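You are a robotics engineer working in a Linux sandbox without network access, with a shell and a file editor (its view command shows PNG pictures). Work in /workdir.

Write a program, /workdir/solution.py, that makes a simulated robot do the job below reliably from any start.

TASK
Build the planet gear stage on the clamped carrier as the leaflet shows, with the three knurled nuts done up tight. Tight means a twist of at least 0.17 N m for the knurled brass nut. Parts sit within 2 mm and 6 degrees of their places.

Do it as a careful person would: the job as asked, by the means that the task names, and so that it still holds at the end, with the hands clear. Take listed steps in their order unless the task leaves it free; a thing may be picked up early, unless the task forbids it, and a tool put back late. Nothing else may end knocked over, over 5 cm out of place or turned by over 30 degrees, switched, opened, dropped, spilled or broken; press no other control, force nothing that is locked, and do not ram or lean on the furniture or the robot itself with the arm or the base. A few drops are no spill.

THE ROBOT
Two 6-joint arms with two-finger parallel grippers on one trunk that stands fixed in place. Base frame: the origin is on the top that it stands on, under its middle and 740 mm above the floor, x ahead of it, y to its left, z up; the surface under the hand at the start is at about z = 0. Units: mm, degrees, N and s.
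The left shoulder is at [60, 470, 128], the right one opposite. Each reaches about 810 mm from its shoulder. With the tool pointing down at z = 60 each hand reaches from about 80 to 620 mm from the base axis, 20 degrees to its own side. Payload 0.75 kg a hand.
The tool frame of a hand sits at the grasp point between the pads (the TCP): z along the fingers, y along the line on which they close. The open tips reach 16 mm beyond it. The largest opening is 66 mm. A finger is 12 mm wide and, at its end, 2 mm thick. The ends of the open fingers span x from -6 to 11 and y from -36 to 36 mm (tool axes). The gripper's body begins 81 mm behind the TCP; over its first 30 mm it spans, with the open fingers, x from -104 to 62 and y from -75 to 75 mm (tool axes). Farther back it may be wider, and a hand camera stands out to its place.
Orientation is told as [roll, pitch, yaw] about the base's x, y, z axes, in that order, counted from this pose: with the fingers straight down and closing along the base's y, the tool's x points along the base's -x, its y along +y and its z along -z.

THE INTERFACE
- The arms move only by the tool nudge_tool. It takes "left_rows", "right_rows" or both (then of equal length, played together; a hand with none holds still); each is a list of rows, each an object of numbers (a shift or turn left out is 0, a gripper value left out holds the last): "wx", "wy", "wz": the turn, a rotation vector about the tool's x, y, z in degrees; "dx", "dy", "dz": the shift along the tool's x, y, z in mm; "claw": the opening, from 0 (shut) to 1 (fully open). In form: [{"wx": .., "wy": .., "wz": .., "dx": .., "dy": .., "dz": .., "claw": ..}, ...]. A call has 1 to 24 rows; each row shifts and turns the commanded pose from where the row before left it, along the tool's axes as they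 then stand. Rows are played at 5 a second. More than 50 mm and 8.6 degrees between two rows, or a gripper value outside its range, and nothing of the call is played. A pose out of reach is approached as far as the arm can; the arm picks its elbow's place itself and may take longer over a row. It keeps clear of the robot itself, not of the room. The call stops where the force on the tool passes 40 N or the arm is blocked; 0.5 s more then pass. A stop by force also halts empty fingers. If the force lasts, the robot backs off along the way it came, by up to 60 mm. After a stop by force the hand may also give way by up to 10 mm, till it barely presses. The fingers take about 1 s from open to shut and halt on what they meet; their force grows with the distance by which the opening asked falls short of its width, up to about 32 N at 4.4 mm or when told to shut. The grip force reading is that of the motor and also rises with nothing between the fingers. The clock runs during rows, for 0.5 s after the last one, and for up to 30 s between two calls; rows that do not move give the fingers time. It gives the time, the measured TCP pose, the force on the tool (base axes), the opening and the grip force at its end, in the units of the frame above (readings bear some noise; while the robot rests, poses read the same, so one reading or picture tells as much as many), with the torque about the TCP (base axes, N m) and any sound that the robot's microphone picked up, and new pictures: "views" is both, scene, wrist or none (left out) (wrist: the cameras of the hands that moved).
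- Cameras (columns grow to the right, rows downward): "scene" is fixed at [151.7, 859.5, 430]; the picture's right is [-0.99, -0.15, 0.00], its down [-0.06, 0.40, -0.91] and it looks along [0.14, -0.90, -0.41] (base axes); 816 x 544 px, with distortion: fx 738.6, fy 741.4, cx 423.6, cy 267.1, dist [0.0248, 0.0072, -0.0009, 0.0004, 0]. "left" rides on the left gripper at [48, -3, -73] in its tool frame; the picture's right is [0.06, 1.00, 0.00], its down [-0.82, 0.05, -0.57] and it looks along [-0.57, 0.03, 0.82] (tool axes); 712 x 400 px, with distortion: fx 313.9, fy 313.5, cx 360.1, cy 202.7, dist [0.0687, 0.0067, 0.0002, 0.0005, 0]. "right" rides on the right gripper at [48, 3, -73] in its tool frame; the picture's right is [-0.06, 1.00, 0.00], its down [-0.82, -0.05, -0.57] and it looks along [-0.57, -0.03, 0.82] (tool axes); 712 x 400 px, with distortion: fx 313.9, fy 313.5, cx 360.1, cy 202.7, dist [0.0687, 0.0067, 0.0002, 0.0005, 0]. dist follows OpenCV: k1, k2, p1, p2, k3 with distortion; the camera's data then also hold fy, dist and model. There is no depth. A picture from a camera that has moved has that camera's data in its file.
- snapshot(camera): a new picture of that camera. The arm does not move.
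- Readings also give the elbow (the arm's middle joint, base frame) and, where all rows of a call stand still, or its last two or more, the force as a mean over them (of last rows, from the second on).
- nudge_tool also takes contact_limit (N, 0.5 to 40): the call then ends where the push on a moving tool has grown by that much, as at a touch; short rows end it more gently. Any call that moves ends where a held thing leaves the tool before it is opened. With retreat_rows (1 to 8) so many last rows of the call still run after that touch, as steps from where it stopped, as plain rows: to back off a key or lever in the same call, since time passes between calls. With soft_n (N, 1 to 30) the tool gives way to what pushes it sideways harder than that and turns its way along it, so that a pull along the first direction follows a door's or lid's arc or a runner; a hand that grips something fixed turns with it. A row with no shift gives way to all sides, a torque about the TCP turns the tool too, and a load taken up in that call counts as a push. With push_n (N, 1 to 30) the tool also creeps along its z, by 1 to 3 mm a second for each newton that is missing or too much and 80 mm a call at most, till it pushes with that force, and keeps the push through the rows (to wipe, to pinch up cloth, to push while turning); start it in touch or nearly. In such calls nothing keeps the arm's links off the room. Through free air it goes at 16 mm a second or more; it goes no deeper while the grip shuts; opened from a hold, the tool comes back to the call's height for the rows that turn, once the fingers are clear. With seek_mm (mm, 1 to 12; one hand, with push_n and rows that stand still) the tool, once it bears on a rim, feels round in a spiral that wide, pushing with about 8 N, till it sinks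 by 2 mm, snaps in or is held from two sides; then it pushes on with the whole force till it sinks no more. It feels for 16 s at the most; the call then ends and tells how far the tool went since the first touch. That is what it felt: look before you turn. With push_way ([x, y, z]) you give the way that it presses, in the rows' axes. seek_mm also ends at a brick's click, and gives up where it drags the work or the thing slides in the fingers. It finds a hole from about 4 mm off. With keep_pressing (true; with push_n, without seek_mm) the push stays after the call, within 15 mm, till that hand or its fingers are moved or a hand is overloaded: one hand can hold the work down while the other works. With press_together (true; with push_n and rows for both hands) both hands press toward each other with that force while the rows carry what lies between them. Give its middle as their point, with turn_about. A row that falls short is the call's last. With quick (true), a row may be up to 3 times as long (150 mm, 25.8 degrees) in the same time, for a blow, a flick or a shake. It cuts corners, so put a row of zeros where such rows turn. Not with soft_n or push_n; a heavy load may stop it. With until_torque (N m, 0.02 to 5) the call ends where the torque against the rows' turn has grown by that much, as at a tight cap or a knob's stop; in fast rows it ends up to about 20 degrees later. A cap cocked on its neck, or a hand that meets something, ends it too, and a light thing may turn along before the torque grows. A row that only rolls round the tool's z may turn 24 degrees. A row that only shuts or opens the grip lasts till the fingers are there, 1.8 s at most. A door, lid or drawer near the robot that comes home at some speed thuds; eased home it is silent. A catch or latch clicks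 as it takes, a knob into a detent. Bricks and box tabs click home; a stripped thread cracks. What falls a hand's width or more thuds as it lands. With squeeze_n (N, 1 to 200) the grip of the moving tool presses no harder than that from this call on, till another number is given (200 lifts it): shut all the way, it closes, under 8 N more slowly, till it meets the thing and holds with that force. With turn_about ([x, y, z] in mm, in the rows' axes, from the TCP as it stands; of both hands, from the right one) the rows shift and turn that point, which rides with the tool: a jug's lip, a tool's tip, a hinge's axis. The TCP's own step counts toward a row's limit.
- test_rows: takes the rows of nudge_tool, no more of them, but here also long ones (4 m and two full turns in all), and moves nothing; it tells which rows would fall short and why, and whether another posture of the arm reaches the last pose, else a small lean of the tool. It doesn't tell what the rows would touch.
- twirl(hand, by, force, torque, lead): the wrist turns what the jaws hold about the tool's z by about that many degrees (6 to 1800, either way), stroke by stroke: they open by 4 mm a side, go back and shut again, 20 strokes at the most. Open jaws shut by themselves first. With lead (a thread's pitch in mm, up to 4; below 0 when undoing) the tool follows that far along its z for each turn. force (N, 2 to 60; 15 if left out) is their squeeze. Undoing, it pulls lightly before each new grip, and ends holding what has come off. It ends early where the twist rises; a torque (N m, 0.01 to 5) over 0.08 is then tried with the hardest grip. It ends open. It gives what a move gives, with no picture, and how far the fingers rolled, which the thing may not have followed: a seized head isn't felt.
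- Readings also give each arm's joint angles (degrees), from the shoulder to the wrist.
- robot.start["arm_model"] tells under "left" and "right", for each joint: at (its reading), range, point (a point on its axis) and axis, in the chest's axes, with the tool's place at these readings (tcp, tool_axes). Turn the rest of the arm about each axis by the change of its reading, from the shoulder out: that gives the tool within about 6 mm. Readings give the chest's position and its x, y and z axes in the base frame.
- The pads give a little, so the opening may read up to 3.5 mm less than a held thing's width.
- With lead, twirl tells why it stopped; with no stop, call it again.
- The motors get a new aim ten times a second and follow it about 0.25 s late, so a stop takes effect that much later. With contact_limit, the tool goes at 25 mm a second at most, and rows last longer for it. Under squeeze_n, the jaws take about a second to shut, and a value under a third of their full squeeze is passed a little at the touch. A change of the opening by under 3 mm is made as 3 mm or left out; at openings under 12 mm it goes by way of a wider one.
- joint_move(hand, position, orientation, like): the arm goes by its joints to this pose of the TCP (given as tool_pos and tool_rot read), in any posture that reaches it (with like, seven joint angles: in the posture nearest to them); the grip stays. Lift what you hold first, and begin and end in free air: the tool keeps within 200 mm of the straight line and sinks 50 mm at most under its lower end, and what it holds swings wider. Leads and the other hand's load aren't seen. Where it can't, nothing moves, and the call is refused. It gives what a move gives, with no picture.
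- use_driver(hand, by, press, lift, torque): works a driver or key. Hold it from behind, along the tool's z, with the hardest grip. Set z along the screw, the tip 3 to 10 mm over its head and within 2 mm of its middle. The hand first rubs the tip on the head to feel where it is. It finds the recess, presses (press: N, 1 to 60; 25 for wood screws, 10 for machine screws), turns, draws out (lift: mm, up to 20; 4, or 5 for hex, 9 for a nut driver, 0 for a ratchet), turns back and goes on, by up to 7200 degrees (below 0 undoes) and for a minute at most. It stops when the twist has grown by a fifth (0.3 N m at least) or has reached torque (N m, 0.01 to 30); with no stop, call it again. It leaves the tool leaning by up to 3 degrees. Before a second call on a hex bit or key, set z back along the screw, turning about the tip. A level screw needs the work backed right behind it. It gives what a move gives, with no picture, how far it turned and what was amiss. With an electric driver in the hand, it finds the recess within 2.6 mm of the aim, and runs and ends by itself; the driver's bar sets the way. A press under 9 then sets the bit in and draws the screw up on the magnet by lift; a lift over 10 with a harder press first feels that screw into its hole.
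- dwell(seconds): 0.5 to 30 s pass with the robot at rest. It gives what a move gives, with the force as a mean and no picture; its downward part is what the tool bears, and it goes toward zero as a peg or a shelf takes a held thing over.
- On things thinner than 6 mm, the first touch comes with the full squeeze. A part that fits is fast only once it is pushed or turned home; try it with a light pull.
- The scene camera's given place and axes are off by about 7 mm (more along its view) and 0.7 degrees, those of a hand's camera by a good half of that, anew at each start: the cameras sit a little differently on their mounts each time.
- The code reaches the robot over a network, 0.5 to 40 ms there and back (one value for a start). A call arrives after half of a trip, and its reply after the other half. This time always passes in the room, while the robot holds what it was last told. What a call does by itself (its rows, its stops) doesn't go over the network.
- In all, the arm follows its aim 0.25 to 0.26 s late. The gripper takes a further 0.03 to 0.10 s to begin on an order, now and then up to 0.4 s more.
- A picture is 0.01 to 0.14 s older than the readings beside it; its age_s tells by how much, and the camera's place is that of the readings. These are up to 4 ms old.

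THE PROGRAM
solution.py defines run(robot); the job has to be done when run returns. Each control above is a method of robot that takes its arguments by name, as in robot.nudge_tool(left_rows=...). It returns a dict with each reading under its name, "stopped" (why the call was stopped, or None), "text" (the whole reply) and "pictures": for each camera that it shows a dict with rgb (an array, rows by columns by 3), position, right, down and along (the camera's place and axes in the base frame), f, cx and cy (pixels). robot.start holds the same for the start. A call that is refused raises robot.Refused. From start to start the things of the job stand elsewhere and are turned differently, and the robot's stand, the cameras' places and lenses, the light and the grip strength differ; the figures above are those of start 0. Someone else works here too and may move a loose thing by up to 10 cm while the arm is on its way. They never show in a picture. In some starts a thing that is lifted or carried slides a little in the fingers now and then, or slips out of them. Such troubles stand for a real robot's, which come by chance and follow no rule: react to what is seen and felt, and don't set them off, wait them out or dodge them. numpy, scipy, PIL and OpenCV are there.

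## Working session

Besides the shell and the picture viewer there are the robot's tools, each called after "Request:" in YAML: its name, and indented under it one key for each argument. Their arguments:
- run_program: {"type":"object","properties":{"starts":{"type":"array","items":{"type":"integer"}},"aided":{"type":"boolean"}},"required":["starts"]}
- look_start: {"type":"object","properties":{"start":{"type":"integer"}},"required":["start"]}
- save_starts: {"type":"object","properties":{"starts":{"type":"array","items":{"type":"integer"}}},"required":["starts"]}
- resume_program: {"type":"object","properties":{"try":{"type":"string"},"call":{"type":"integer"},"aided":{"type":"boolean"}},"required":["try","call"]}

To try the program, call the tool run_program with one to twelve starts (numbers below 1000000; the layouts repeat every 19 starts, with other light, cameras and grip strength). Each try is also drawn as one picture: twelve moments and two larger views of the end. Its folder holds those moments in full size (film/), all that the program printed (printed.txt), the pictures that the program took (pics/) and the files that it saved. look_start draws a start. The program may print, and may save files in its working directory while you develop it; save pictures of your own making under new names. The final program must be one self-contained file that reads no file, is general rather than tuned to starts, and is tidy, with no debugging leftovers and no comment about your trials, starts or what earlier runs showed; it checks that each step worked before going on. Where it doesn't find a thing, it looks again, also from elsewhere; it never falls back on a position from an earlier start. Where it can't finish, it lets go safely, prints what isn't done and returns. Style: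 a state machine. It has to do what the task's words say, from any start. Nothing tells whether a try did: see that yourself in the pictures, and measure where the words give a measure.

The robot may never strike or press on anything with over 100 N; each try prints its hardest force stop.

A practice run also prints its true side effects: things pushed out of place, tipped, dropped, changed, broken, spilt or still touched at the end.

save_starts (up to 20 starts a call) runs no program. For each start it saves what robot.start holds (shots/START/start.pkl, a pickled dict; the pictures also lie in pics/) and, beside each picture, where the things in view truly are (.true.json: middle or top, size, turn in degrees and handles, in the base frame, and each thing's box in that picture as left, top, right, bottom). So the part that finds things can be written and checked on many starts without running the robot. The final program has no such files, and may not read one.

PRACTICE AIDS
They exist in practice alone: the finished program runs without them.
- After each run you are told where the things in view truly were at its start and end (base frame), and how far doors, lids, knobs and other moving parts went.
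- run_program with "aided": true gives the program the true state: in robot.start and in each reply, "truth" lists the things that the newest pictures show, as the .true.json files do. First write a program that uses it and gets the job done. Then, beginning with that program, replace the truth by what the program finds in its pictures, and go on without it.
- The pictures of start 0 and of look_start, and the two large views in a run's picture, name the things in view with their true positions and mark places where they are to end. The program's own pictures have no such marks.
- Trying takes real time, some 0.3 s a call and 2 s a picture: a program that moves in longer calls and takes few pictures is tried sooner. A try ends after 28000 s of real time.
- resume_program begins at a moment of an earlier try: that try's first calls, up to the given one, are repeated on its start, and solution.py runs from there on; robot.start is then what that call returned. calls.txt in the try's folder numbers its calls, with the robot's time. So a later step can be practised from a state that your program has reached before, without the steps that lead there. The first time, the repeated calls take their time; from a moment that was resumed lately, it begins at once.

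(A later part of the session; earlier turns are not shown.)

```bash
cd /workdir && cat src/80_job.py
```

```text
# ---------------------------------------------------------------- the job

class State(Enum):
    LOCATE = auto()     # find the carrier
    CALIBRATE = auto()  # show it to both hands' cameras
    SEARCH = auto()     # look over the table
    INSPECT = auto()    # look from above and from the side at what may be a stray part
    CHOOSE = auto()     # pick a part for the next slot, and a way to take it
    APPROACH = auto()   # bring the hand over the part and make sure of it
    GRASP = auto()
    CARRY = auto()
    SET_DOWN = auto()   # leave the part where, or as, it is better to take
    INSERT = auto()     # feel for the hole, pin or stud
    LOWER = auto()      # bring the part down to its seat and let go
    START_NUT = auto()  # turn a nut onto its thread before the fingers first let go of it
    REACH_NUT = auto()  # bring the hand that can turn it best over it
    TURN_NUT = auto()   # one stroke of the wrist
    CHECK = auto()      # see that the part sits
    PRESS = auto()
    CENTRE = auto()     # push the ring to the middle of its play
    LOST = auto()       # the part has left the fingers
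    BACK_OFF = auto()   # a move was stopped
    END = auto()


class Job:
    """The state machine; each state is the method of its name, which returns the next state."""

    SCATTER = [0.4, 0.4, 0.4, 0.12, 0.12, 0.08]     # of the carrier's seen pose, beyond what the calibration explains
    SNUG = 0.17             # N m, as read: a nut that resists so much has met its seat
    TIGHT = 0.23            # N m, as read: the twist asked for, and what the wrist's friction may add
    STALLS = 8              # strokes at its seat, each of which still takes a nut a degree or two further
    SWUNG = 15              # degrees by which a part may tip in the fingers before it is set down and taken anew
    PATIENCE = 24           # setbacks for one slot

    def __init__(self, robot):
        self.calibration = Calibration()
        self.arms = [Arm(robot, hand, self.calibration) for hand in HANDS]
        self.table = Table(self.calibration)
        self.survey = Survey(self.arms)
        self.planner = Planner(self.arms, self.table)
        self.state, self.resume = State.LOCATE, State.LOCATE
        self.todo = leaflet()
        self.arm = None         # the one at work
        self.move = None
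        self.held = None        # the pose of the part in the fingers, in the tool's axes
        self.seen = None        # the pose in which the part was last seen on the carrier
        self.astray = None      # how far the ring was last seen from the carrier's middle
        self.setbacks = self.searches = self.presses = self.pushes = 0
        self.turned = 0.0       # degrees through which the nut at hand has been run down
        self.stalls = []        # the greatest twist of each stroke in which it stood fast
        self.trouble = None

    def run(self):
        while self.state is not State.END:
            self.step()
        self.end()

    def step(self):
        try:
            self.state = getattr(self, self.state.name.lower())()
        except Slipped:
            self.state = self.setback(State.LOST, 'it slipped from the fingers')
        except Blocked as blocked:
            if self.state is not State.BACK_OFF:
                self.resume = self.state
            self.state = self.setback(State.BACK_OFF, str(blocked))

    def setback(self, state, trouble):
        self.setbacks, self.trouble = self.setbacks + 1, trouble
        return state if self.setbacks < self.PATIENCE else State.END

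    # ---- where things are

    @property
    def slot(self):
        return self.todo[0]

    @property
    def carrier(self):
        return self.calibration.carrier

    def standing(self, part):
        return shifted(part.frame, self.calibration.table * UP)

    @property
    def grasp_pose(self):
        return self.standing(self.move.part) @ self.move.hold

    def slot_pose(self, height):
        return self.slot.frame(self.carrier, height, self.move.turn)

    def aim(self, height):
        """The tool's pose that puts the foot of the held part at a height in its slot."""
        return self.slot_pose(height) @ inverse(self.held)

    @property
    def height(self):
        return (self.arm.tool @ self.held)[2, 3] - self.calibration.table

    @property
    def seen_height(self):
        return self.seen[2, 3] - self.calibration.table

    @property
    def offset(self):
        return norm((self.arm.tool @ self.held)[:2, 3] - self.slot_pose(0)[:2, 3])

    # ---- looking

    def see_carrier(self, view):
        cover = [] if self.held is None else [(self.slot.kind.shape, self.arm.tool @ self.held)]
        return self.arm.sight(view, self.table.built, self.carrier, True, self.SCATTER, 0.3, cover).score >= 0.3

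    def see_part(self, view):
        """Finds the part that is to be taken anew; tells whether it is there."""
        part = self.move.part
        if part.lying:
            return settle(self.table.blank_known(view, part.kind, part), part, 4) > 0.4
        scatter = [0.3, 0.3, 0.8, 1, 1, 3 if part.period else 0.1]
        fit = self.arm.sight(view, part.shape, shifted(part.middle, self.calibration.table * UP), False, scatter, 0.25)
        if fit.score >= 0.25:
            part.place = self.calibration.watched[:2, 3]
            part.face(fit.pose)
        return fit.score >= 0.25

    def see_held(self, view):
        """Finds how the part sits in the fingers, also if it has slid or swung; tells whether it was seen."""
        def fitted(swing, spread):
            start = pose(rot([0, swing, 0]) @ held[:3, :3], held[:3, 3])
            return view.find(shape, tool @ start, axes @ np.diag(np.square(spread)) @ axes.T)

        part, tool = self.move.part, self.arm.tool
        pinch = pose(None, apply(inverse(self.held), [3, 0, TIP - part.kind.hold / 2]))
        shape, held = part.shape.moved(*(UP * part.kind.height / 2 - pinch[:3, 3])), self.held @ pinch
        axes, roll = np.kron(np.eye(2), tool[:3, :3]), 5 if part.kind is RING else 1.5
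        fit = fitted(0, [1, 0.5, 1, roll / 2, 2, 1.5])
        for swings, gain in (([0], 0.08), ([-50, -30, -15, 15, 30, 50], 0.12)):
            slid = max((fitted(swing, [3, 0.7, 4.5, roll, 10, 4]) for swing in swings), key=SCORE)
            fit = slid if slid.score > fit.score + gain else fit
            if fit.score > 0.55:
                break
        if fit.score > 0.3:
            self.held = inverse(tool) @ fit.pose @ inverse(pinch)
        return fit.score > 0.3

    def see_work(self):
        view = self.arm.view()
        self.see_carrier(view)
        self.see_held(view)

    def see_placed(self, view, height, leeway):
        """The fit of the part that was let go at about this height in its slot."""
        spread = np.diag(np.square([1.0, 1, leeway, 2, 2, 2]))
        return view.find(self.slot.kind.shape, self.slot_pose(height), spread, [(self.table.built, self.carrier)])

    def see_ring(self, view):
        """Finds where the fitted ring lies in the play that its teeth leave it."""
        home = self.carrier @ upright(0, 0, DISC)
        fit = view.find(RING.shape, home, np.diag(np.square([2, 2, 0.25, 0.2, 0.2, 1])), [(self.table.built, self.carrier)])
        self.astray = (fit.pose - home)[:2, 3] * (fit.score > 0.35)

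    # ---- moving

    def use(self, arm):
        """Puts an arm to work, after the other has made room."""
        for other in self.arms:
            if other is not arm and self.arm is not arm:
                self.arm = other
                self.travel(outlook(other, 0, 230, 0), opening=FULL_OPENING)
        self.arm = arm

    def hand_points(self):
        points = np.vstack([BODY, finger_points(self.arm.opening)])
        if self.held is not None:
            points = np.vstack([points, apply(self.held, self.slot.kind.hoops).reshape(-1, 3)[::3]])
        return points

    def too_low(self, tool):
        """By how much the hand or its load would hang under the height of travel."""
        return CLEAR - apply(tool, self.hand_points())[:, 2].min()

    def travel(self, target, opening=None, look=False):
        """Goes to a pose at the height of travel, and round whatever stands higher."""
        arm = self.arm
        if self.too_low(arm.tool) > 15:
            arm.rise(self.too_low(arm.tool))
        if not arm.anchored:
            arm.anchor()
        descends = self.too_low(target) > 15
        over = arm.within_reach(shifted(target, UP * self.too_low(target) * descends))
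        inward = self.planner.inward(arm, over, self.hand_points())
        arm.go(over, inward=inward, opening=opening, look=look and not descends)
        if descends:
            arm.go(arm.within_reach(target), pace=20, look=look)

    def home_in(self, target, aside, below, above):
        """Dips to a pose, which target() gives, until the tool is near enough; tells whether it is."""
        for _ in range(5):
            miss = self.arm.tool[:3, 3] - target()[:3, 3]
            if norm(miss[:2]) < aside and -below < miss[2] < above:
                return True
            self.arm.probe(target())
        return norm(self.arm.tool[:3, 3] - target()[:3, 3]) < 2 * aside

    def let_go(self, opening):
        self.arm.grip(opening)
        self.held = None

    # ---- the states

    def locate(self):
        self.use(self.arms[1])
        self.survey.suspect(0.05, np.array([290.0, 0.0]), 110)
        while not self.survey.done:
            arm, tool = self.survey.next_view(self.arm)
            self.use(arm)
            self.travel(tool, opening=FULL_OPENING, look=True)
            arm.find_mount()
            frame = locate_carrier(arm.view())
            if frame is not None:
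                self.calibration.state[Calibration.CARRIER] = (*frame[:2, 3], 0, yaw_of(frame))
                if self.see_carrier(arm.view()):
                    return State.CALIBRATE
        self.trouble = 'the carrier was not found'
        return State.END

    def calibrate(self):
        for arm in sorted(self.arms, key=lambda arm: arm is not self.arm):
            self.use(arm)
            for back, height in ((130, 200), (50, 120)):
                out = unit((self.carrier[:3, 3] - arm.chain.shoulder) * (1, 1, 0))
                tool = pose(rot([0, 0, bearing_of(out)]) @ TOOL_DOWN, self.carrier[:3, 3] - back * out + height * UP)
                tools = np.array([shifted(tool, (ahead, 0, 0)) for ahead in range(0, 100, 5)])
                self.travel(tools[np.argmax(arm.margins(tools)[:, 0] > 2)], opening=FULL_OPENING, look=True)
                if back > 100:
                    arm.find_mount()
                view = arm.view()
                self.see_carrier(view)
                self.table.take_in(view)
        self.survey.suspect(1.0)
        return State.SEARCH

    def lacks(self, kind):
        return len(self.table.credible(kind)) < sum(slot.kind is kind for slot in self.todo)

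    def search(self):
        """The first search covers the whole table; later ones end when the part, or a lead to it, is found."""
        table, kind = self.table, self.slot.kind
        while not self.survey.done and (not self.searches or self.lacks(kind) and not table.leads):
            arm, tool = self.survey.next_view(self.arm)
            self.use(arm)
            self.travel(tool, opening=FULL_OPENING, look=True)
            table.take_in(arm.view())
        self.searches += 1
        return State.INSPECT if self.lacks(kind) and table.leads else State.CHOOSE

    def inspect(self):
        table, beside = self.table, None
        lead = table.next_lead()
        above = self.look_at(lead, [-UP], sorted(self.arms, key=lambda arm: arm is not self.arm))
        if above:
            table.take_in(above)
            lead = table.next_lead(lead)
            heading = aligned(above, replace(lead, tilt=90), 15).heading
            beside = self.look_at(lead, [np.r_[polar(1, heading + turn), -1] for turn in (-90, 90)], [self.arm]) or above
        part = beside and examine([table.blank_known(view, lead.kind) for view in (above, beside)], lead)
        if not part or part.score < (0.45 if lead.sure else 0.58):
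            table.blanks.append(lead.place)
            return State.SEARCH
        part = replace(part, score=2.0, sure=True)
        table.forget(part)
        table.parts.append(part)
        return State.CHOOSE

    def choose(self):
        if not self.todo:
            return State.END
        kind = self.slot.kind
        parts = self.table.credible(kind)[:sum(slot.kind is kind for slot in self.todo)]
        parts = [part for part in parts if part.score > min(0.3, parts[0].score / 2)]
        parts = [part for part in parts if part.tilt or part.level] or parts
        self.move = self.planner.fetch(self.slot, parts, self.arm)
        if np.isfinite(self.move.cost):
            self.table.lose(None)
            return State.APPROACH
        self.setbacks += 5
        self.table.parts = [part for part in self.table.parts if part not in parts]
        self.table.lose(kind)
        self.survey.suspect(1.0)
        return self.setback(State.SEARCH, 'it lies out of reach' if parts else 'it was not found')

    def look_at(self, lead, ways, arms):
        """A view of a lead from near, or None if no arm can get there."""
        arm, tool = self.planner.overlook(lead.middle[:3, 3], ways, arms)
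        if arm is None:
            return None
        self.use(arm)
        self.travel(tool, opening=FULL_OPENING, look=True)
        return arm.view()

    def approach(self):
        move, part = self.move, self.move.part
        self.use(move.arm)
        self.travel(self.grasp_pose @ HOVER @ pose(None, [30 * part.lying, 0, 0]), opening=FULL_OPENING, look=True)
        view = self.arm.view()
        if not self.confirms(view):
            return self.missing('it was not where it had been seen')
        self.calibration.watch(part.place, 5)
        self.see_part(view)
        over = apply(part.frame, part.kind.hoops)[..., 2].max() - apply(self.grasp_pose, [3, 0, TIP])[2] + 10
        self.arm.go(shifted(self.grasp_pose, over * UP), pace=25, opening=part.opening(move.hold), look=True)
        return State.GRASP if self.see_part(self.arm.view()) else self.missing('it was not where it had been seen')

    def confirms(self, view):
        """Whether the view shows the part that is to be taken, rather than nothing or something else."""
        part = self.move.part
        if part.tilt or part.level:
            return settle(self.table.blank_known(view, part.kind, part), part, 8) > 0.42
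        seen = [other for other in self.table.take_in(view) if overlap(other, part)]
        fits = settle(view, part, 8) > 0.35 or any(map(part.resembles, seen))
        return fits and all(part.resembles(other) or other.score < max(part.score + 0.15, 0.45) for other in seen)

    def missing(self, trouble):
        """The part is not where, or not as, it was seen."""
        part = self.move.part
< truncated lines 327-344 >
...  self.held = inverse(arm.tool) @ self.standing(part)
        self.held[1, 3] -= apply(self.held @ hold, [3, 0, TIP - 3])[1]
        arm.rise(max(self.too_low(arm.tool), 30), look=True)
        self.see_held(arm.view())
        return State.SET_DOWN if self.move.rest else State.CARRY

    def set_down(self):
        arm, rest = self.arm, self.move.rest

        def target():
            return self.standing(rest) @ inverse(self.held)

        self.travel(shifted(target(), 25 * UP), look=True)
        self.see_held(arm.view())
        for attempt in range(4):
            arm.dip(shifted(target(), -UP * (1 + attempt)), rise=10 * (attempt > 0))
            if arm.tool[2, 3] < target()[2, 3] + 1.5:
                break
        place = (arm.tool @ self.held @ pose(None, UP * rest.kind.height / 2))[:2, 3]
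        self.let_go(arm.opening + 18)
        arm.rise(40, pace=15)
        if not self.move.part.tilt:
            self.table.parts.append(replace(rest, place=place, score=1.0))
            return self.setback(State.CHOOSE, 'it could not be set down so that a hand can fit it')
        self.table.lose(rest.kind)
        self.table.add_lead(Part(rest.kind, 0, place, score=1.0, sure=True))
        self.survey.suspect(0.3, place)
        return self.setback(State.INSPECT, 'it could not be stood up')

    def carry(self):
        if self.swung > self.SWUNG:
            return self.start_over('it turned in the fingers')
        self.travel(self.aim(CLEAR), look=True)
        self.see_work()
        self.arm.go(self.arm.within_reach(self.aim(self.slot.clear)), pace=15, look=True)
        self.see_work()
        return State.INSERT

    @property
    def swung(self):
        """By how many degrees the part has tipped in the fingers since they took it."""
        return tilt_of(self.move.hold @ self.held)

    @property
    def entered(self):
        deep = self.height < self.slot.entry - (2.0 if self.slot.kind is NUT else 2.5)
        return deep and self.offset < 3.5 and tilt_of(self.arm.tool @ self.held) < 5

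    def truly_entered(self):
        """A part that is pushed on a rim may give way in the fingers, so that the hand sinks without it."""
        return self.see_held(self.arm.view()) and self.entered

    def insert(self):
        """Dips the part at its hole; where it lands on the rim, small rounds shake it in, or it is lifted for another dip."""
        arm, kind, entry, lined_up = self.arm, self.slot.kind, self.slot.entry, False
        for attempt in range(8):
            for _ in range(3 * (attempt % 2 == 0)):
                if self.swung > self.SWUNG:
                    return self.start_over('it turned in the fingers')
                arm.probe(self.aim(entry + 7), look=True)
                self.see_work()
                lined_up = self.height > entry + 1 and self.offset < 2 and tilt_of(arm.tool @ self.held) < 2
                if lined_up:
                    break
            arm.dip(self.aim(entry - 5), rise=15 * (attempt % 2 or not lined_up), look=True)
            arm.learn_lag(self.aim(self.height))
            lag = arm.lag
            for turn in range(3 * (kind not in (PIN, BEARING))):
                if self.entered or self.offset > (2.6 if kind is RING else 1.6):
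                    break
                self.wiggle(self.height - 6 - turn, 1.5 + turn / 2, turn > 0)
                arm.learn_lag(self.aim(self.height), 1)
            if self.truly_entered():
                return State.START_NUT if kind is NUT else State.LOWER
            arm.lag = lag
        return self.start_over('it did not go in')

    def wiggle(self, height, circle, twists):
        """Pushes the held part down in a small round; a gear or the plate may also be turned to and fro."""
        twist = {PLANET: 8, RING: 5, SUN: 14, PLATE: 3}.get(self.slot.kind, 0) * twists
        self.arm.dip(self.aim(height), circle=circle, twist=twist, about=self.slot_pose(height)[:3, 3])

    def start_over(self, trouble):
        """Takes the held part back to the table, to be taken in another way."""
        self.planner.shunned.append((self.arm, self.arm.tool))
        self.arm.rise(max(self.too_low(self.arm.tool), 10), pace=12)
        return self.setback(State.SET_DOWN if self.plan_rest() else State.END, trouble)

    def plan_rest(self):
        """Finds a place on the table for the held part."""
        for hold in (inverse(self.held), self.move.hold):
            way = Move(0.0, self.arm, replace(self.move.part, place=self.arm.tool[:2, 3]), hold)
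            self.move = replace(self.move, rest=self.planner.shift([way], {arm: 0.0 for arm in self.arms}).rest)
            if self.move.rest:
                self.held = inverse(hold)
                break
        return self.move.rest is not None

    def lower(self):
        arm, slot, stuck = self.arm, self.slot, 0
        while self.height > slot.loose + 1.2 and stuck < 5:
            before = self.height
            self.wiggle(max(before - 7 - stuck, slot.loose - 1 - 2 * stuck), (1.2 + 0.4 * stuck) * (stuck > 0), stuck > 1)
            arm.learn_lag(self.aim(self.height), 0.5)
            stuck = stuck + 1 if before - self.height < 1 else 0
        arm.dip(self.aim(self.height), look=True)
        if not self.truly_entered() or self.height > slot.loose + 5 and slot.kind is not BEARING:
            arm.rise(max(self.too_low(arm.tool), 10), pace=8)
            return self.setback(State.CARRY, 'it jammed on its way down')
        self.let_go(slot.kind.width + 6)
        return State.CHECK

    def start_nut(self):
        arm = self.arm
        arm.dip(self.aim(self.height - 3))
        turn = min(60, roll_allowed(lean_of(arm.tool)), arm.chain.room_to_roll(arm.angles, 1))
        arm.roll(turn, 12)
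        if self.height > self.slot.entry - 2 or self.offset > 3.5:
            return self.setback(State.CARRY, 'it did not take the thread')
        self.seen, self.turned, self.stalls = self.slot_pose(self.height), turn, []
        self.let_go(NUT.width + 10)
        return State.REACH_NUT

    def reach_nut(self):
        move = self.planner.strokes(self.slot, self.arm)
        if not np.isfinite(move.cost):
            self.trouble = 'no hand can turn it'
            return State.END
        self.move = replace(move, part=self.move.part)
        self.use(move.arm)
        self.travel(shifted(self.stroke_start(), 22 * UP), opening=NUT.width + 10, look=True)
        return State.TURN_NUT

    def stroke_start(self):
        return self.slot_pose(self.seen_height) @ self.move.hold

    def turn_nut(self):
        arm, view = self.arm, self.arm.view()
        self.see_carrier(view)
        fit = self.see_placed(view, self.seen_height, 1.5)
        if fit.score < 0.3:
            return self.setback(State.CHECK, 'it was not seen on its stud')
        self.seen = fit.pose
        if not self.home_in(self.stroke_start, 1.8, 1.5, 2.0):
            return self.setback(State.REACH_NUT, 'the hand did not get round it')
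        start = arm.chain.room_to_roll(arm.angles, 1)
        arm.grip(0, squeeze_n=200)
        if arm.opening > NUT.width - 4:
            self.judge(self.stroke())
        kept_hold = arm.opening > NUT.width - 4
        arm.grip(NUT.width + 10)
        if self.tight:
            return State.CHECK
        if not kept_hold:
            return self.setback(State.REACH_NUT, 'the fingers came off it')
        if self.turned > 2 * RUN_DOWN or len(self.stalls) > 2 * self.STALLS:
            self.turned, self.stalls = 1.4 * RUN_DOWN, self.stalls[:self.STALLS]
            self.planner.shunned.append((arm, arm.tool))
            return self.setback(State.REACH_NUT, 'it did not come tight')
        arm.roll(arm.chain.room_to_roll(arm.angles, 1) - start, look=True)
        return State.TURN_NUT

    def stroke(self):
        """Turns the nut in the fingers, near its seat in steps; gives the twist after each of these.

        Fingers that slip on the knurl roll off it, so the stroke ends soon after the nut resists.
        """
        arm, twists = self.arm, [0.0]
        free = max((self.seen_height - self.slot.seat - 0.3) * 360 / PITCH, RUN_DOWN - 100 - self.turned)
        free = 0 if self.stalls else np.clip(free, 0, self.move.span)
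        if free:
            arm.roll(free)
        place, left = arm.tool[:2, 3], self.move.span - free
        self.turned += free - 3
        while left > 4 and norm(arm.tool[:2, 3] - place) < 2:
            step = min(4.5 if self.stalls or max(twists[-3:]) > 0.13 else 12, left)
            arm.roll(step, step / 2.5, still=2)
            twists.append(arm.twist)
            left, self.turned = left - step, self.turned + step
            if max(twists) > self.SNUG:
                left = min(left, 30)
            else:
                place = arm.tool[:2, 3]
        return np.array(twists[-8:])

    def judge(self, twists):
        """Takes note of a stroke in which the fingers rode over the knurl: the nut then holds all that they can give."""
        if twists.max() < 0.13 or self.turned < RUN_DOWN:
            self.stalls = []
        elif twists.max() > self.SNUG and (np.maximum.accumulate(twists) - twists).max() > 0.05:
            self.stalls.append(twists.max())

    @property
    def tight(self):
        return len(self.stalls) >= self.STALLS and max(self.stalls) > self.TIGHT

    def check(self):
        """Looks at the part in its slot, if need be from several sides."""
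        arm, slot = self.arm, self.slot
        arm.rise(max(CLEAR - apply(arm.tool, [3, 0, TIP])[2], 10), pace=15, look=True)
        for side in (-1, 1, None):
            view = arm.view()
            self.see_carrier(view)
            seated, raised = (self.see_placed(view, slot.seat + by, 3) for by in (0, 7))
            fit = raised if raised.score > seated.score + 0.1 else seated
            miss = step_between(self.slot_pose(slot.seat), fit.pose)
            if fit.score > 0.4 and norm(miss[:2]) < 3:
                break
            if side is None:
                return self.setback(State.LOST, 'it was not seen in its place')
            self.look_from(side)
        self.seen = fit.pose
        if slot.kind is NUT and not self.tight:
            return State.REACH_NUT
        if miss[2] > 3 and slot.kind is not NUT and self.presses < 3:
            return State.PRESS
        if miss[2] > 3:
            self.trouble = 'it stands too high'
            return State.END
        self.table.fit(slot, self.move.turn)
        self.todo, self.planner.shunned = self.todo[1:], []
        self.setbacks, self.presses, self.pushes, self.turned, self.stalls, self.trouble = 0, 0, 0, 0.0, [], None
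        if slot.kind not in (RING, SUN, PLATE, BEARING):
            return State.CHOOSE
        self.see_ring(view)
        return State.CENTRE

    def centre(self):
        """Opens the hand beside the ring step by step, till the back of a finger has pushed it to the middle."""
        self.pushes += 1
        if norm(self.astray) < 1.2 or self.pushes > 3:
            return State.CHOOSE
        move = self.planner.push(self.astray, self.arm)
        if not np.isfinite(move.cost):
            return State.CHOOSE
        arm, outward = move.arm, unit((self.carrier[:3, :3] @ move.hold[:3, 3])[:2])
        self.use(arm)
        self.travel(shifted(self.carrier @ move.hold, 25 * UP), opening=14, look=True)
        self.see_carrier(arm.view())
        self.home_in(lambda: self.carrier @ move.hold, 1.5, 2, 2)
        for opening in np.arange(18, 40, 3.2):
            arm.grip(opening, look=True)
            view = arm.view()
            self.see_carrier(view)
            self.see_ring(view)
            if self.astray @ outward < 0.75:
                break
        arm.grip(14)
        arm.rise(50, pace=15)
        return State.CENTRE

    def look_from(self, side):
        """Looks at the slot from the left or the right of where the hand is."""
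        place = self.slot_pose(0)[:3, 3]
        tools = np.array([spun(self.arm.tool, side * turn, place) for turn in range(70, -1, -10)])
        self.travel(tools[np.argmax(self.arm.margins(tools).min(-1) > 1.5)], opening=FULL_OPENING, look=True)

    def press(self):
        """Pushes the part home with the fingertips."""
        arm, kind = self.arm, self.slot.kind
        top = self.slot_pose(self.seen_height + kind.hold) @ self.move.hold
        self.presses += 1
        arm.go(arm.within_reach(shifted(top, 22 * UP)), pace=15, opening=kind.straddle)
        self.home_in(lambda: shifted(top, 7 * UP), 1.5, 3, 4)
        for depth in (3, 8 + 5 * self.presses):
            arm.dip(shifted(top, -depth * UP))
        arm.dip(shifted(top, 2 * UP), opening=kind.width + 6)
        return State.CHECK

    def lost(self):
        """A part that left the fingers over its slot may have fallen into it."""
        arm, kind = self.arm, self.slot.kind
        if self.held is not None:
            arm.grip(0)
            if arm.opening > Arm.EMPTY:
                arm.laden = True
                return State.SET_DOWN if self.move.rest else State.CARRY
            over_slot = not self.move.rest and self.offset < 10
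            self.let_go(kind.width + 6)
            if over_slot:
                return State.CHECK
        self.table.lose(kind)
        self.survey.suspect(0.3, arm.tool[:3, 3])
        return State.SEARCH

    def back_off(self):
        arm = self.arm
        self.planner.shunned.append((arm, self.grasp_pose if self.resume is State.APPROACH else arm.tool))
        if self.held is None and arm.opening < self.slot.kind.width + 4:
            arm.grip(self.slot.kind.width + 6)
        if self.too_low(arm.tool) > -15:
            arm.rise(self.too_low(arm.tool) + 20, pace=12)
        arm.anchor()
        if self.held is not None:
            return State.CARRY if self.setbacks % 2 and not self.move.rest or not self.plan_rest() else State.SET_DOWN
        if self.resume in (State.LOWER, State.START_NUT, State.REACH_NUT, State.TURN_NUT, State.CHECK, State.PRESS):
            return State.CHECK
        if self.resume is State.GRASP:
            return self.missing(self.trouble)
        return self.resume if self.resume in (State.LOCATE, State.CALIBRATE, State.SEARCH) else State.CHOOSE

    def end(self):
        """Lets go of what is held, takes the hands clear, and says how far the job got."""
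        for action in (self.put_away, lambda: self.use(None)):
            try:
                action()
            except (Blocked, Slipped):
                self.held = None
        if self.todo:
            names = ', '.join(slot.kind.name for slot in self.todo)
            print(f'Not done: {names}. Stopped at the {self.slot.kind.name}, as {self.trouble}.')
        else:
            print('The stage is built and the three nuts are tight.')

    def put_away(self):
        trouble = self.trouble
        if self.held is not None and self.plan_rest():
            self.set_down()
        self.trouble = trouble


def run(robot):
    Job(robot).run()
```

```bash
cd /workdir && sed -n 322,346p src/80_job.py; cat src/00_head.py src/40_shapes.py src/45_spotting.py
```

```text
        return fits and all(part.resembles(other) or other.score < max(part.score + 0.15, 0.45) for other in seen)

    def missing(self, trouble):
        """The part is not where, or not as, it was seen."""
        part = self.move.part
        self.table.parts = [other for other in self.table.parts if not (part.resembles(other) or other.tilt or other.level)]
        self.table.lose(part.kind)
        self.planner.shunned.append((self.move.arm, self.grasp_pose))
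        self.survey.suspect(0.3, part.place)
        return self.setback(State.SEARCH, trouble)

    def grasp(self):
        arm, part, hold = self.arm, self.move.part, self.move.hold
        arm.probe(self.grasp_pose, look=True)
        self.see_part(arm.view())
        self.home_in(lambda: self.grasp_pose, 2.0, 2.5, 1.5)
        arm.grip(0, squeeze_n=200)
        if not min(part.kind.width, part.span(hold)) - 4 < arm.opening < part.span(hold) + 3:
            self.let_go(part.opening(hold))
            return self.missing('the fingers did not close on it')
        arm.laden = True
        self.table.forget(part)
        self.held = inverse(arm.tool) @ self.standing(part)
        self.held[1, 3] -= apply(self.held @ hold, [3, 0, TIP - 3])[1]
        arm.rise(max(self.too_low(arm.tool), 30), look=True)
"""Builds the planet gear stage on the clamped carrier."""

from copy import copy
from dataclasses import dataclass, replace
from enum import Enum, auto
from functools import cached_property
from operator import attrgetter

import cv2
import numpy as np
from scipy.spatial.transform import Rotation

# ---------------------------------------------------------------- the carrier and the parts

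DISC = 24.0                                   # height of the carrier's disc over the table
PIN_ANGLES, PIN_CIRCLE = (0, 120, 240), 27.0
STUD_ANGLES, STUD_CIRCLE = (60, 180, 300), 28.95
PITCH = 1.0                                   # of the studs' thread
RUN_DOWN = 6 * 360                            # degrees that a nut turns from the thread's start to its seat
ALL, NEAR, FAR = Shape.ALL, Shape.NEAR, Shape.FAR


def carrier_shape():
    """The carrier, about the point of the table under its middle; x points at a pin's hole."""
    rims = [(0, 0, 57.25, DISC, ALL, 1), (0, 0, 5.28, DISC - 0.6, ALL, 1.5)]
    sides, lines, tubes = [], [], [(0, 0, 0, 56.5, 10, DISC - 1)]
    for pin, stud in zip(PIN_ANGLES, STUD_ANGLES):
        rims.append((*polar(PIN_CIRCLE, pin), 5.25, DISC - 0.6, ALL, 1.5))
        x, y = polar(STUD_CIRCLE, stud)
        rims += [(x, y, 5.85, DISC, NEAR, 0.7), (x, y, 6.0, DISC + 19.5, ALL, 0.5), (x, y, 2.85, DISC + 38.8, FAR, 0.5)]
        sides += [(x, y, 5.85, DISC + 1, DISC + 18, 0.7), (x, y, 3.0, DISC + 21, DISC + 38, 0.7)]
        tubes += [(x, y, 0, 5.8, DISC, DISC + 19.5), (x, y, 0, 2.85, DISC, DISC + 38.8)]
    for a in (-1, 1):
        lines.append(((62.9 * a, -82, 10.2), (62.9 * a, 82, 10.2), (-a, 0, 0), 0.7))
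        tubes += [(0, a * y, 0, 12, 10, 22) for y in (60, 72, 80)]
        for b in (-1, 1):
            lines.append(((14 * b, 90.6 * a, 10.2), (55 * b, 90.6 * a, 10.2), (0, -a, 0), 0.7))
            rims += [(51.7 * a, 79.6 * b, 4.3, 13.6, FAR, 0.7), (51.7 * a, 79.6 * b, 4.3, 10.4, NEAR, 0.7)]
    return Shape(rims, sides, lines, tubes)


CARRIER = carrier_shape()
BASE = np.array([63.0, 91.0])                 # half the size of the carrier's base plate
BASE_TOP = 10.0
STAGE_TOP = DISC + 58                         # nothing on the carrier rises above this


def turned(rims, sides, tubes):
    """A shape made of circles, cylinders and tubes about one axis."""
    return Shape([(0, 0, *rim) for rim in rims], [(0, 0, *side) for side in sides], (),
                 [(0, 0, *tube) for tube in tubes])


def hoop(radius, z):
    return [(*polar(radius, angle), z) for angle in range(0, 360, 15)]


# redness, blueness and brightness of each metal's warmest spots, counted from the table's
STEEL, DARK_STEEL, BRONZE, BRASS = (0.25, 0.09, 0.1), (0.1, 0.13, -0.65), (0.65, -0.68, -0.55), (0.45, -0.5, -0.1)


@dataclass(frozen=True, eq=False)
class Kind:
    name: str
    colour: tuple
    profile: tuple      # radius, lower and upper end of each cylinder of its body
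    bore: float
    shape: Shape        # its edges as seen from above
    width: float        # between the fingers that hold it
    hold: float         # how far below its top the fingertips go
    straddle: float     # the opening at which the fingertips can press on its top
    tilts: tuple = (0,)     # how it can rest on the table
    period: float = 0       # the turn after which it fits again; 0 if any turn will do

    @property
    def height(self):
        return self.profile[-1][2]

    @property
    def radius(self):
        return max(radius for radius, _, _ in self.profile)

    @property
    def area(self):
        """About how much of the table it covers when it has fallen."""
        side = sum(2 * radius * (z1 - z0) for radius, z0, z1 in self.profile)
        return side if self.height > self.radius else np.pi * (self.radius ** 2 - self.bore ** 2)

    @property
    def grey(self):
        return self.colour in (STEEL, DARK_STEEL)

    @property
    def reversible(self):
        return len(self.profile) == 1

    @cached_property
    def outline(self):
        """Its plain edges, good from any side."""
        rims = [(radius, z, ALL, 0.7) for radius, *ends in self.profile for z in ends]
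        rims += [(self.bore, z, ALL, 1) for z in (0, self.height) if self.bore]
        return turned(rims, [(radius, z0 + 0.5, z1 - 0.5, 1) for radius, z0, z1 in self.profile if z1 - z0 > 4],
                      [(self.bore and self.bore + 0.3, radius - 0.2, z0 + 0.2, z1 - 0.2) for radius, z0, z1 in self.profile])

    @cached_property
    def hoops(self):
        """Points round both ends of each cylinder."""
        return np.array([hoop(radius, z0) + hoop(radius, z1) for radius, z0, z1 in self.profile])

    def rest(self, tilt):
        """Its pose when it rests with its middle over the origin and its top end tilted towards x."""
        frame = pose(rot([0, tilt, 0])) @ pose(None, [0, 0, -self.height / 2])
        return shifted(frame, -UP * apply(frame, self.hoops)[..., 2].min())


PIN = Kind('pin', STEEL, ((5, 0, 39),), 0,
           turned([(3.8, 39, ALL, 1), (4.96, 37.7, NEAR, 1), (4.92, 0.5, NEAR, 0.7)], [(4.92, 2, 37, 0.7)],
                  [(0, 3.5, 0, 38.5), (0, 4.7, 2, 37)]), 10, 14, 0, (0, 90))
BUSH = Kind('bush', BRONZE, ((10.9, 0, 2), (7.45, 2, 19)), 5.2,
            turned([(10.8, 1.6, ALL, 1), (7.42, 1.8, NEAR, 0.5), (6.85, 19, ALL, 0.7), (5.17, 18.9, ALL, 1)],
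                   [(7.42, 3, 18, 1)], [(5.5, 7.1, 1, 18.3), (5.5, 10.3, 0, 1.2)]), 15, 10, 12, (0, 101, 180))
PLANET = Kind('planet', STEEL, ((16.2, 0, 16),), 8,
              turned([(12.58, 16, ALL, 1), (8.37, 16, NEAR, 1), (7.6, 15, FAR, 1), (7.85, 0, FAR, 0.4)], [],
                     [(8.6, 12, 0, 15.7), (8.6, 15, 1, 13)]), 33, 10, 19, (0, 90))
RING = Kind('ring', DARK_STEEL, ((53, 0, 18),), 40.5,
            turned([(52.35, 18, ALL, 1), (52.3, 0, NEAR, 1), (44.3, 18, FAR, 0.3)], [(52.35, 1, 17, 1)],
                   [(45, 51.5, 0, 17.2), (41, 46, 1, 15)]), 12.5, 9, 0)
SUN = Kind('sun', STEEL, ((5, 0, 10), (13, 10, 26.5), (7, 26.5, 38.5), (5, 38.5, 54)), 0,
           turned([(3.75, 54, ALL, 1), (4.96, 52.5, NEAR, 1), (7.0, 38.6, ALL, 1), (9.47, 26.8, ALL, 1),
                   (6.92, 26.8, NEAR, 1)], [(4.96, 40, 52, 0.7), (6.92, 28, 37, 0.7)],
                  [(0, 3.5, 0, 53.5), (0, 4.7, 0, 52), (0, 6.7, 10, 38), (0, 9.2, 10, 26.3), (0, 12, 11, 24)]),
           10, 12, 0, (0, 90, 107))
PLATE = Kind('plate', STEEL, ((37.8, 0, 8), (16.3, 8, 17)), 7.1,
             turned([(37.65, 8, ALL, 1), (37.8, 0, NEAR, 0.4), (16.4, 17, ALL, 0.7), (13.4, 16, ALL, 0.7),
                     (16.15, 8, NEAR, 0.7), (7.13, 9, ALL, 1)], [(16.15, 9, 16, 0.7)],
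                    [(14, 15.7, 7, 16.5), (7.6, 37.2, 0, 7.6)])
             + Shape([(*polar(PIN_CIRCLE, angle), 5.4, 8, ALL, 1.5) for angle in PIN_ANGLES]
                     + [(*polar(STUD_CIRCLE, angle), 3.6, 8, ALL, 1.5) for angle in STUD_ANGLES]), 32.5, 7, 27, period=120)
BEARING = Kind('bearing', STEEL, ((13, 0, 8),), 5.2,
               turned([(12.93, 8, ALL, 1), (10.63, 8, ALL, 1), (7.58, 8, ALL, 1), (5.22, 8, ALL, 1)],
                      [(12.95, 0.5, 7, 0.4)], [(5.5, 12.6, 0, 7.7)]), 26, 5, 17, (0, 90))
NUT = Kind('nut', BRASS, ((6.4, 0, 10.8), (11.8, 10.8, 22)), 3.8,
           turned([(11.65, 22, ALL, 1), (3.39, 22, ALL, 1.5), (12.0, 10.8, NEAR, 0.7), (6.9, 0, NEAR, 0.7)],
                  [(12.0, 11.5, 21, 0.7), (6.9, 0.5, 10, 0.7)], [(3.6, 11.4, 11, 21.7), (3.6, 6.6, 0, 11)]),
           24, 9, 12, (0, 90, 65, 180))
KINDS = (PIN, BUSH, PLANET, RING, SUN, PLATE, BEARING, NUT)


@dataclass(frozen=True, eq=False)
class Slot:
    """A part's place on the carrier; heights are those of the part's foot over the table."""

    kind: Kind
    place: tuple
    seat: float
    entry: float        # where it first meets a close fit
    loose: float        # where the fingers let go of it

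    @property
    def clear(self):
        """Where it hangs over all that is on the carrier."""
        return max(self.entry + 16, DISC + 48)

    def frame(self, carrier, height, turn=0.0):
        return carrier @ upright(*self.place, height, turn)


def leaflet():
    """The slots in the order of the leaflet's steps."""
    pins = [tuple(polar(PIN_CIRCLE, angle)) for angle in PIN_ANGLES]
    studs = [tuple(polar(STUD_CIRCLE, angle)) for angle in STUD_ANGLES]
    steps = [(PIN, pins, -12, 0, -10), (BUSH, pins, 0, 27.5, 3), (PLANET, pins, 2, 19, 5), (RING, [(0, 0)], 0, 18, 9),
             (SUN, [(0, 0)], -10, 7, -8), (PLATE, [(0, 0)], 20, 39, 22), (BEARING, [(0, 0)], 29.5, 44, 34.5),
             (NUT, studs, 28, 39, 35)]
    return [Slot(kind, place, *(DISC + height for height in heights))
            for kind, places, *heights in steps for place in places]


# ---------------------------------------------------------------- spotting loose parts

@dataclass(eq=False)
class Part:
    """A loose part; heading is where its top end points if it lies, else its turn."""

    kind: Kind
    tilt: float
    place: np.ndarray
    heading: float = 0.0
    score: float = 0.0
    level: float = 0.0      # how high over the table it rests
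    sure: bool = False      # it is known to be a thing of its own, however near to others

    @property
    def frame(self):
        return upright(*self.place, self.level, self.heading) @ self.kind.rest(self.tilt)

    @property
    def middle(self):
        return self.frame @ pose(None, [0, 0, self.kind.height / 2])

    @property
    def shape(self):
        """Its edges about its middle."""
        return (self.kind.outline if self.tilt else self.kind.shape).moved(0, 0, -self.kind.height / 2)

    @property
    def lying(self):
        return self.tilt % 180 != 0

    @property
    def period(self):
        """The change of heading after which it is the same again; 0 if any will do."""
        return (180 if self.kind.reversible else 360) if self.lying else self.kind.period

    def span(self, hold):
        """How wide the fingers must open to pass it."""
        return np.ptp(apply(inverse(hold), self.kind.hoops)[..., 1]) if self.tilt else self.kind.width

    def opening(self, hold):
        return min(self.span(hold) + (16 if self.tilt else 24), FULL_OPENING)

    def face(self, frame):
        """Takes its heading from a pose in which it was seen."""
        if self.period:
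            self.heading += wrap(bearing_of(frame[:2, 2 * self.lying]) - self.heading, self.period)

    def resembles(self, other):
        return (self.kind, self.tilt) == (other.kind, other.tilt) and near(self, other)

    def pieces(self, view):
        return view.project(apply(self.frame, self.kind.hoops))

    def shown(self, view):
        """How much of it, and of a margin round it, lies in the clear part of the view."""
        pixels = self.pieces(view).reshape(-1, 2)
        return view.shows(pixels + 4 * unit(pixels - pixels.mean(0))).mean()


def patches(view, mask):
    """The middle and the area of each patch of a mask."""
    mask = cv2.morphologyEx((mask & view.free).astype(np.uint8), cv2.MORPH_CLOSE, np.ones((3, 3)))
    for contour in cv2.findContours(mask, cv2.RETR_CCOMP, cv2.CHAIN_APPROX_NONE)[0]:
        if cv2.contourArea(contour, oriented=True) < -8:
            moments = cv2.moments(contour)
            yield np.array([moments['m10'], moments['m01']]) / moments['m00'], moments['m00']


def guesses(view):
    """Standing parts that could make the patches of the view, roughly placed."""
    for mask in (view.marked, view.warm):
        for pixel, area in patches(view, mask):
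            distance = norm(view.on_level(pixel, 10)[0] - view.eye)
            area *= (distance / view.focal[0]) ** 2
            for kind in KINDS if distance < 600 else ():
                if 0.4 * kind.width ** 2 < area < 12 * kind.radius * max(kind.radius, kind.height / 1.5):
                    top_face = mask is view.warm and kind.colour is STEEL
                    yield Part(kind, 0, view.on_level(pixel, kind.height if top_face else kind.height / 2)[0, :2])


def matched(view, part, leeway):
    """The part, shifted to where its outline and the pixels of its colour overlap best; that share is its score."""
    pieces, scale = part.pieces(view), view.focal[0] / norm(part.middle[:3, 3] - view.eye)
    if np.ptp(pieces, axis=(0, 1)).max() > max(view.free.shape) or scale > 8:
        return replace(part, score=0.0)
    rim, span = int(2 + 4 * scale), int(1 + leeway * scale)
    corner = pieces.min((0, 1)).astype(int) - rim
    size = pieces.max((0, 1)).astype(int) + rim + 1 - corner
    body = filled(pieces - corner, size[::-1])
    free, alike = (cv2.warpAffine(layer, np.c_[np.eye(2), span - corner], size + 2 * span)
                   for layer in (view.free.astype(np.uint8), view.metals[int(part.kind.grey)]))
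    alike = alike * free
    both, inside, outside = (cv2.matchTemplate(layer.astype(np.float32), mask.astype(np.float32), cv2.TM_CCORR)
                             for layer, mask in ((alike, body), (free, body), (alike, grown(body, rim) & ~body)))
    share = both / (0.8 * inside + 0.2 * body.sum() + 2 * outside + 1)
    shift = np.array(np.unravel_index(share.argmax(), share.shape))[::-1] - span
    place = view.on_level(view.project(part.middle[:3, 3]) + shift, part.middle[2, 3])[0, :2]
    return replace(part, place=place, score=float(share.max()))


def aligned(view, part, leeway):
    """The part with the heading and the place that suit the view best."""
    turns = range(0, part.period if part.lying else 1, 15)
    return max((matched(view, replace(part, heading=heading), leeway) for heading in turns), key=SCORE)


def agreement(view, part):
    """How well the colours bear out a part: it fills its outline, and the table shows round it."""
    pieces, scale = part.pieces(view), view.focal[0] / norm(part.frame[:3, 3] - view.eye)
    inner, outer = 1 + 2.5 * scale, 3 + 7 * scale
    corner = np.maximum(pieces.min((0, 1)) - outer, 0).astype(int)
    window = tuple(slice(first, max(int(last), 0)) for first, last in zip(corner, pieces.max((0, 1)) + outer))[::-1]
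    free, tint, marked = view.free[window], view.tint[window], view.marked[window]
    if not free.any():
        return 0.0
    body = filled(pieces - corner, free.shape)
    ends = view.project(apply(part.frame, [hoop(part.kind.bore, z) for z in (0, part.kind.height)])) - corner
    body &= ~(filled(ends[:1], free.shape) & filled(ends[1:], free.shape))
    apart = cv2.distanceTransform((~body).astype(np.uint8), cv2.DIST_L2, 3)
    inside, halo = body & free, (apart > inner) & (apart < outer) & free
    if inside.sum() < 12 or halo.sum() < 12:
        return 0.0
    warmest = tint[inside][np.argsort(-tint[inside][:, 0])[:inside.sum() // 8]]
    off_colour = norm((np.median(warmest, axis=0) - part.kind.colour) / (0.5, 0.5, 1.2))
    full = (marked | (tint[..., 2] < -0.15))[inside].mean()
    return full * (1 - marked[halo].mean()) ** 1.5 * np.exp(-off_colour ** 2)


def settle(view, part, leeway):
    """Shifts and turns the part on the table to where it fits the picture; scores it, and gives the fit's own score.

    The shiny sides of a lying part mirror the table, so it goes by its colour; a standing one goes by its edges.
    """
    if part.lying:
        for step in (12, 6, 3):
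            fit = max((matched(view, replace(part, heading=part.heading + turn), leeway) for turn in (0, -step, step)), key=SCORE)
            part.place, part.heading = fit.place, fit.heading
        part.score = fit.score * agreement(view, part)
        return fit.score
    starts = [view.search(part.shape, part.middle @ upright(0, 0, 0, turn), 1.5 * leeway)
              for turn in np.arange(0, part.period or 1, 10)]
    fit = max((view.fit(part.shape, start, [leeway, leeway, 2, 1, 1, 3], reaches=(3, 2, 2)) for start in starts), key=SCORE)
    part.place = view.on_level(view.project(fit.pose[:3, 3]), part.middle[2, 3])[0, :2]
    part.face(fit.pose)
    part.score = np.sqrt(fit.score) * agreement(view, part)
    return fit.score


def examine(views, lead):
    """How a stray part rests, by a view from above and one from the side."""
    options = []
    for tilt in lead.kind.tilts:
        option = aligned(views[0], replace(lead, tilt=tilt), 25)
        settle(views[0], option, 10)
        option = triangulated(views, option)
        fit = np.prod([settle(view, replace(option), 4) for view in views]) ** (0.5 if option.lying else 0.3)
        propped = option.tilt not in lead.kind.tilts or option.level != lead.level
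        options.append(replace(option, score=fit * (0.88 if propped else 1)))
    return max(options, key=SCORE)


def triangulated(views, part):
    """The part with the height, and if it lies the tilt and the heading, that suit all views."""
    def fitted(tilt, turn, leeway=4):
        return [matched(view, replace(sight, tilt=sight.tilt + tilt, heading=sight.heading + turn), leeway)
                for view, sight in zip(views, sights)]

    sights = [replace(part) for _ in views]
    if part.lying:
        sights = fitted(0, 0, 20)
        for step in (14, 14, 7, 7, 3):
            steps = [(0, 0), (step, 0), (-step, 0), (0, step / 2), (0, -step / 2)]
            sights = max((fitted(*change) for change in steps), key=lambda fits: sum(map(SCORE, fits)))
    else:
        settle(views[1], sights[1], 12)
    rays = [unit(sight.middle[:3, 3] - view.eye) for view, sight in zip(views, sights)]
    across = [np.eye(3) - np.outer(ray, ray) for ray in rays]
    seen = sights[0]
    pulls = [matrix @ (view.eye - seen.middle[:3, 3]) for matrix, view in zip(across, views)]
    middle = seen.middle[:3, 3] + np.linalg.solve(sum(across) + 0.003 * np.eye(3), sum(pulls))
    level, tilt = seen.level + middle[2] - seen.middle[2, 3], min(part.kind.tilts, key=lambda tilt: abs(tilt - seen.tilt))
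    if abs(level - part.level) < 6 and abs(tilt - seen.tilt) < 15:
        return replace(seen, place=middle[:2], tilt=tilt)
    return replace(seen, place=middle[:2], level=float(np.clip(level, 0, STAGE_TOP)))


def near(a, b):
    return norm(a.place - b.place) < 0.8 * (a.kind.radius + b.kind.radius) + 8


def overlap(a, b):
    """Whether two parts are taken for sightings of one thing."""
    return a.resembles(b) if a.sure and b.sure else near(a, b)


def spot_parts(view):
    """The loose parts that the view shows standing."""
    tried, found = [], []
    for score, part in sorted(((agreement(view, part), part) for part in guesses(view)), key=lambda g: -g[0]):
        rivals = [other for other in tried if overlap(part, other)]
        if score > 0.15 and sum(map(part.resembles, rivals)) < 2 and all(other.score < score + 0.2 for other in rivals):
            settle(view, part, 5)
            tried.append(part)
    for part in sorted(tried, key=lambda part: -part.score):
        if part.score > 0.3 and not any(overlap(part, other) for other in found):
            found.append(part)
    return [part for part in found if part.shown(view) > (0.7 if part.kind.radius > 30 else 0.95)]
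```

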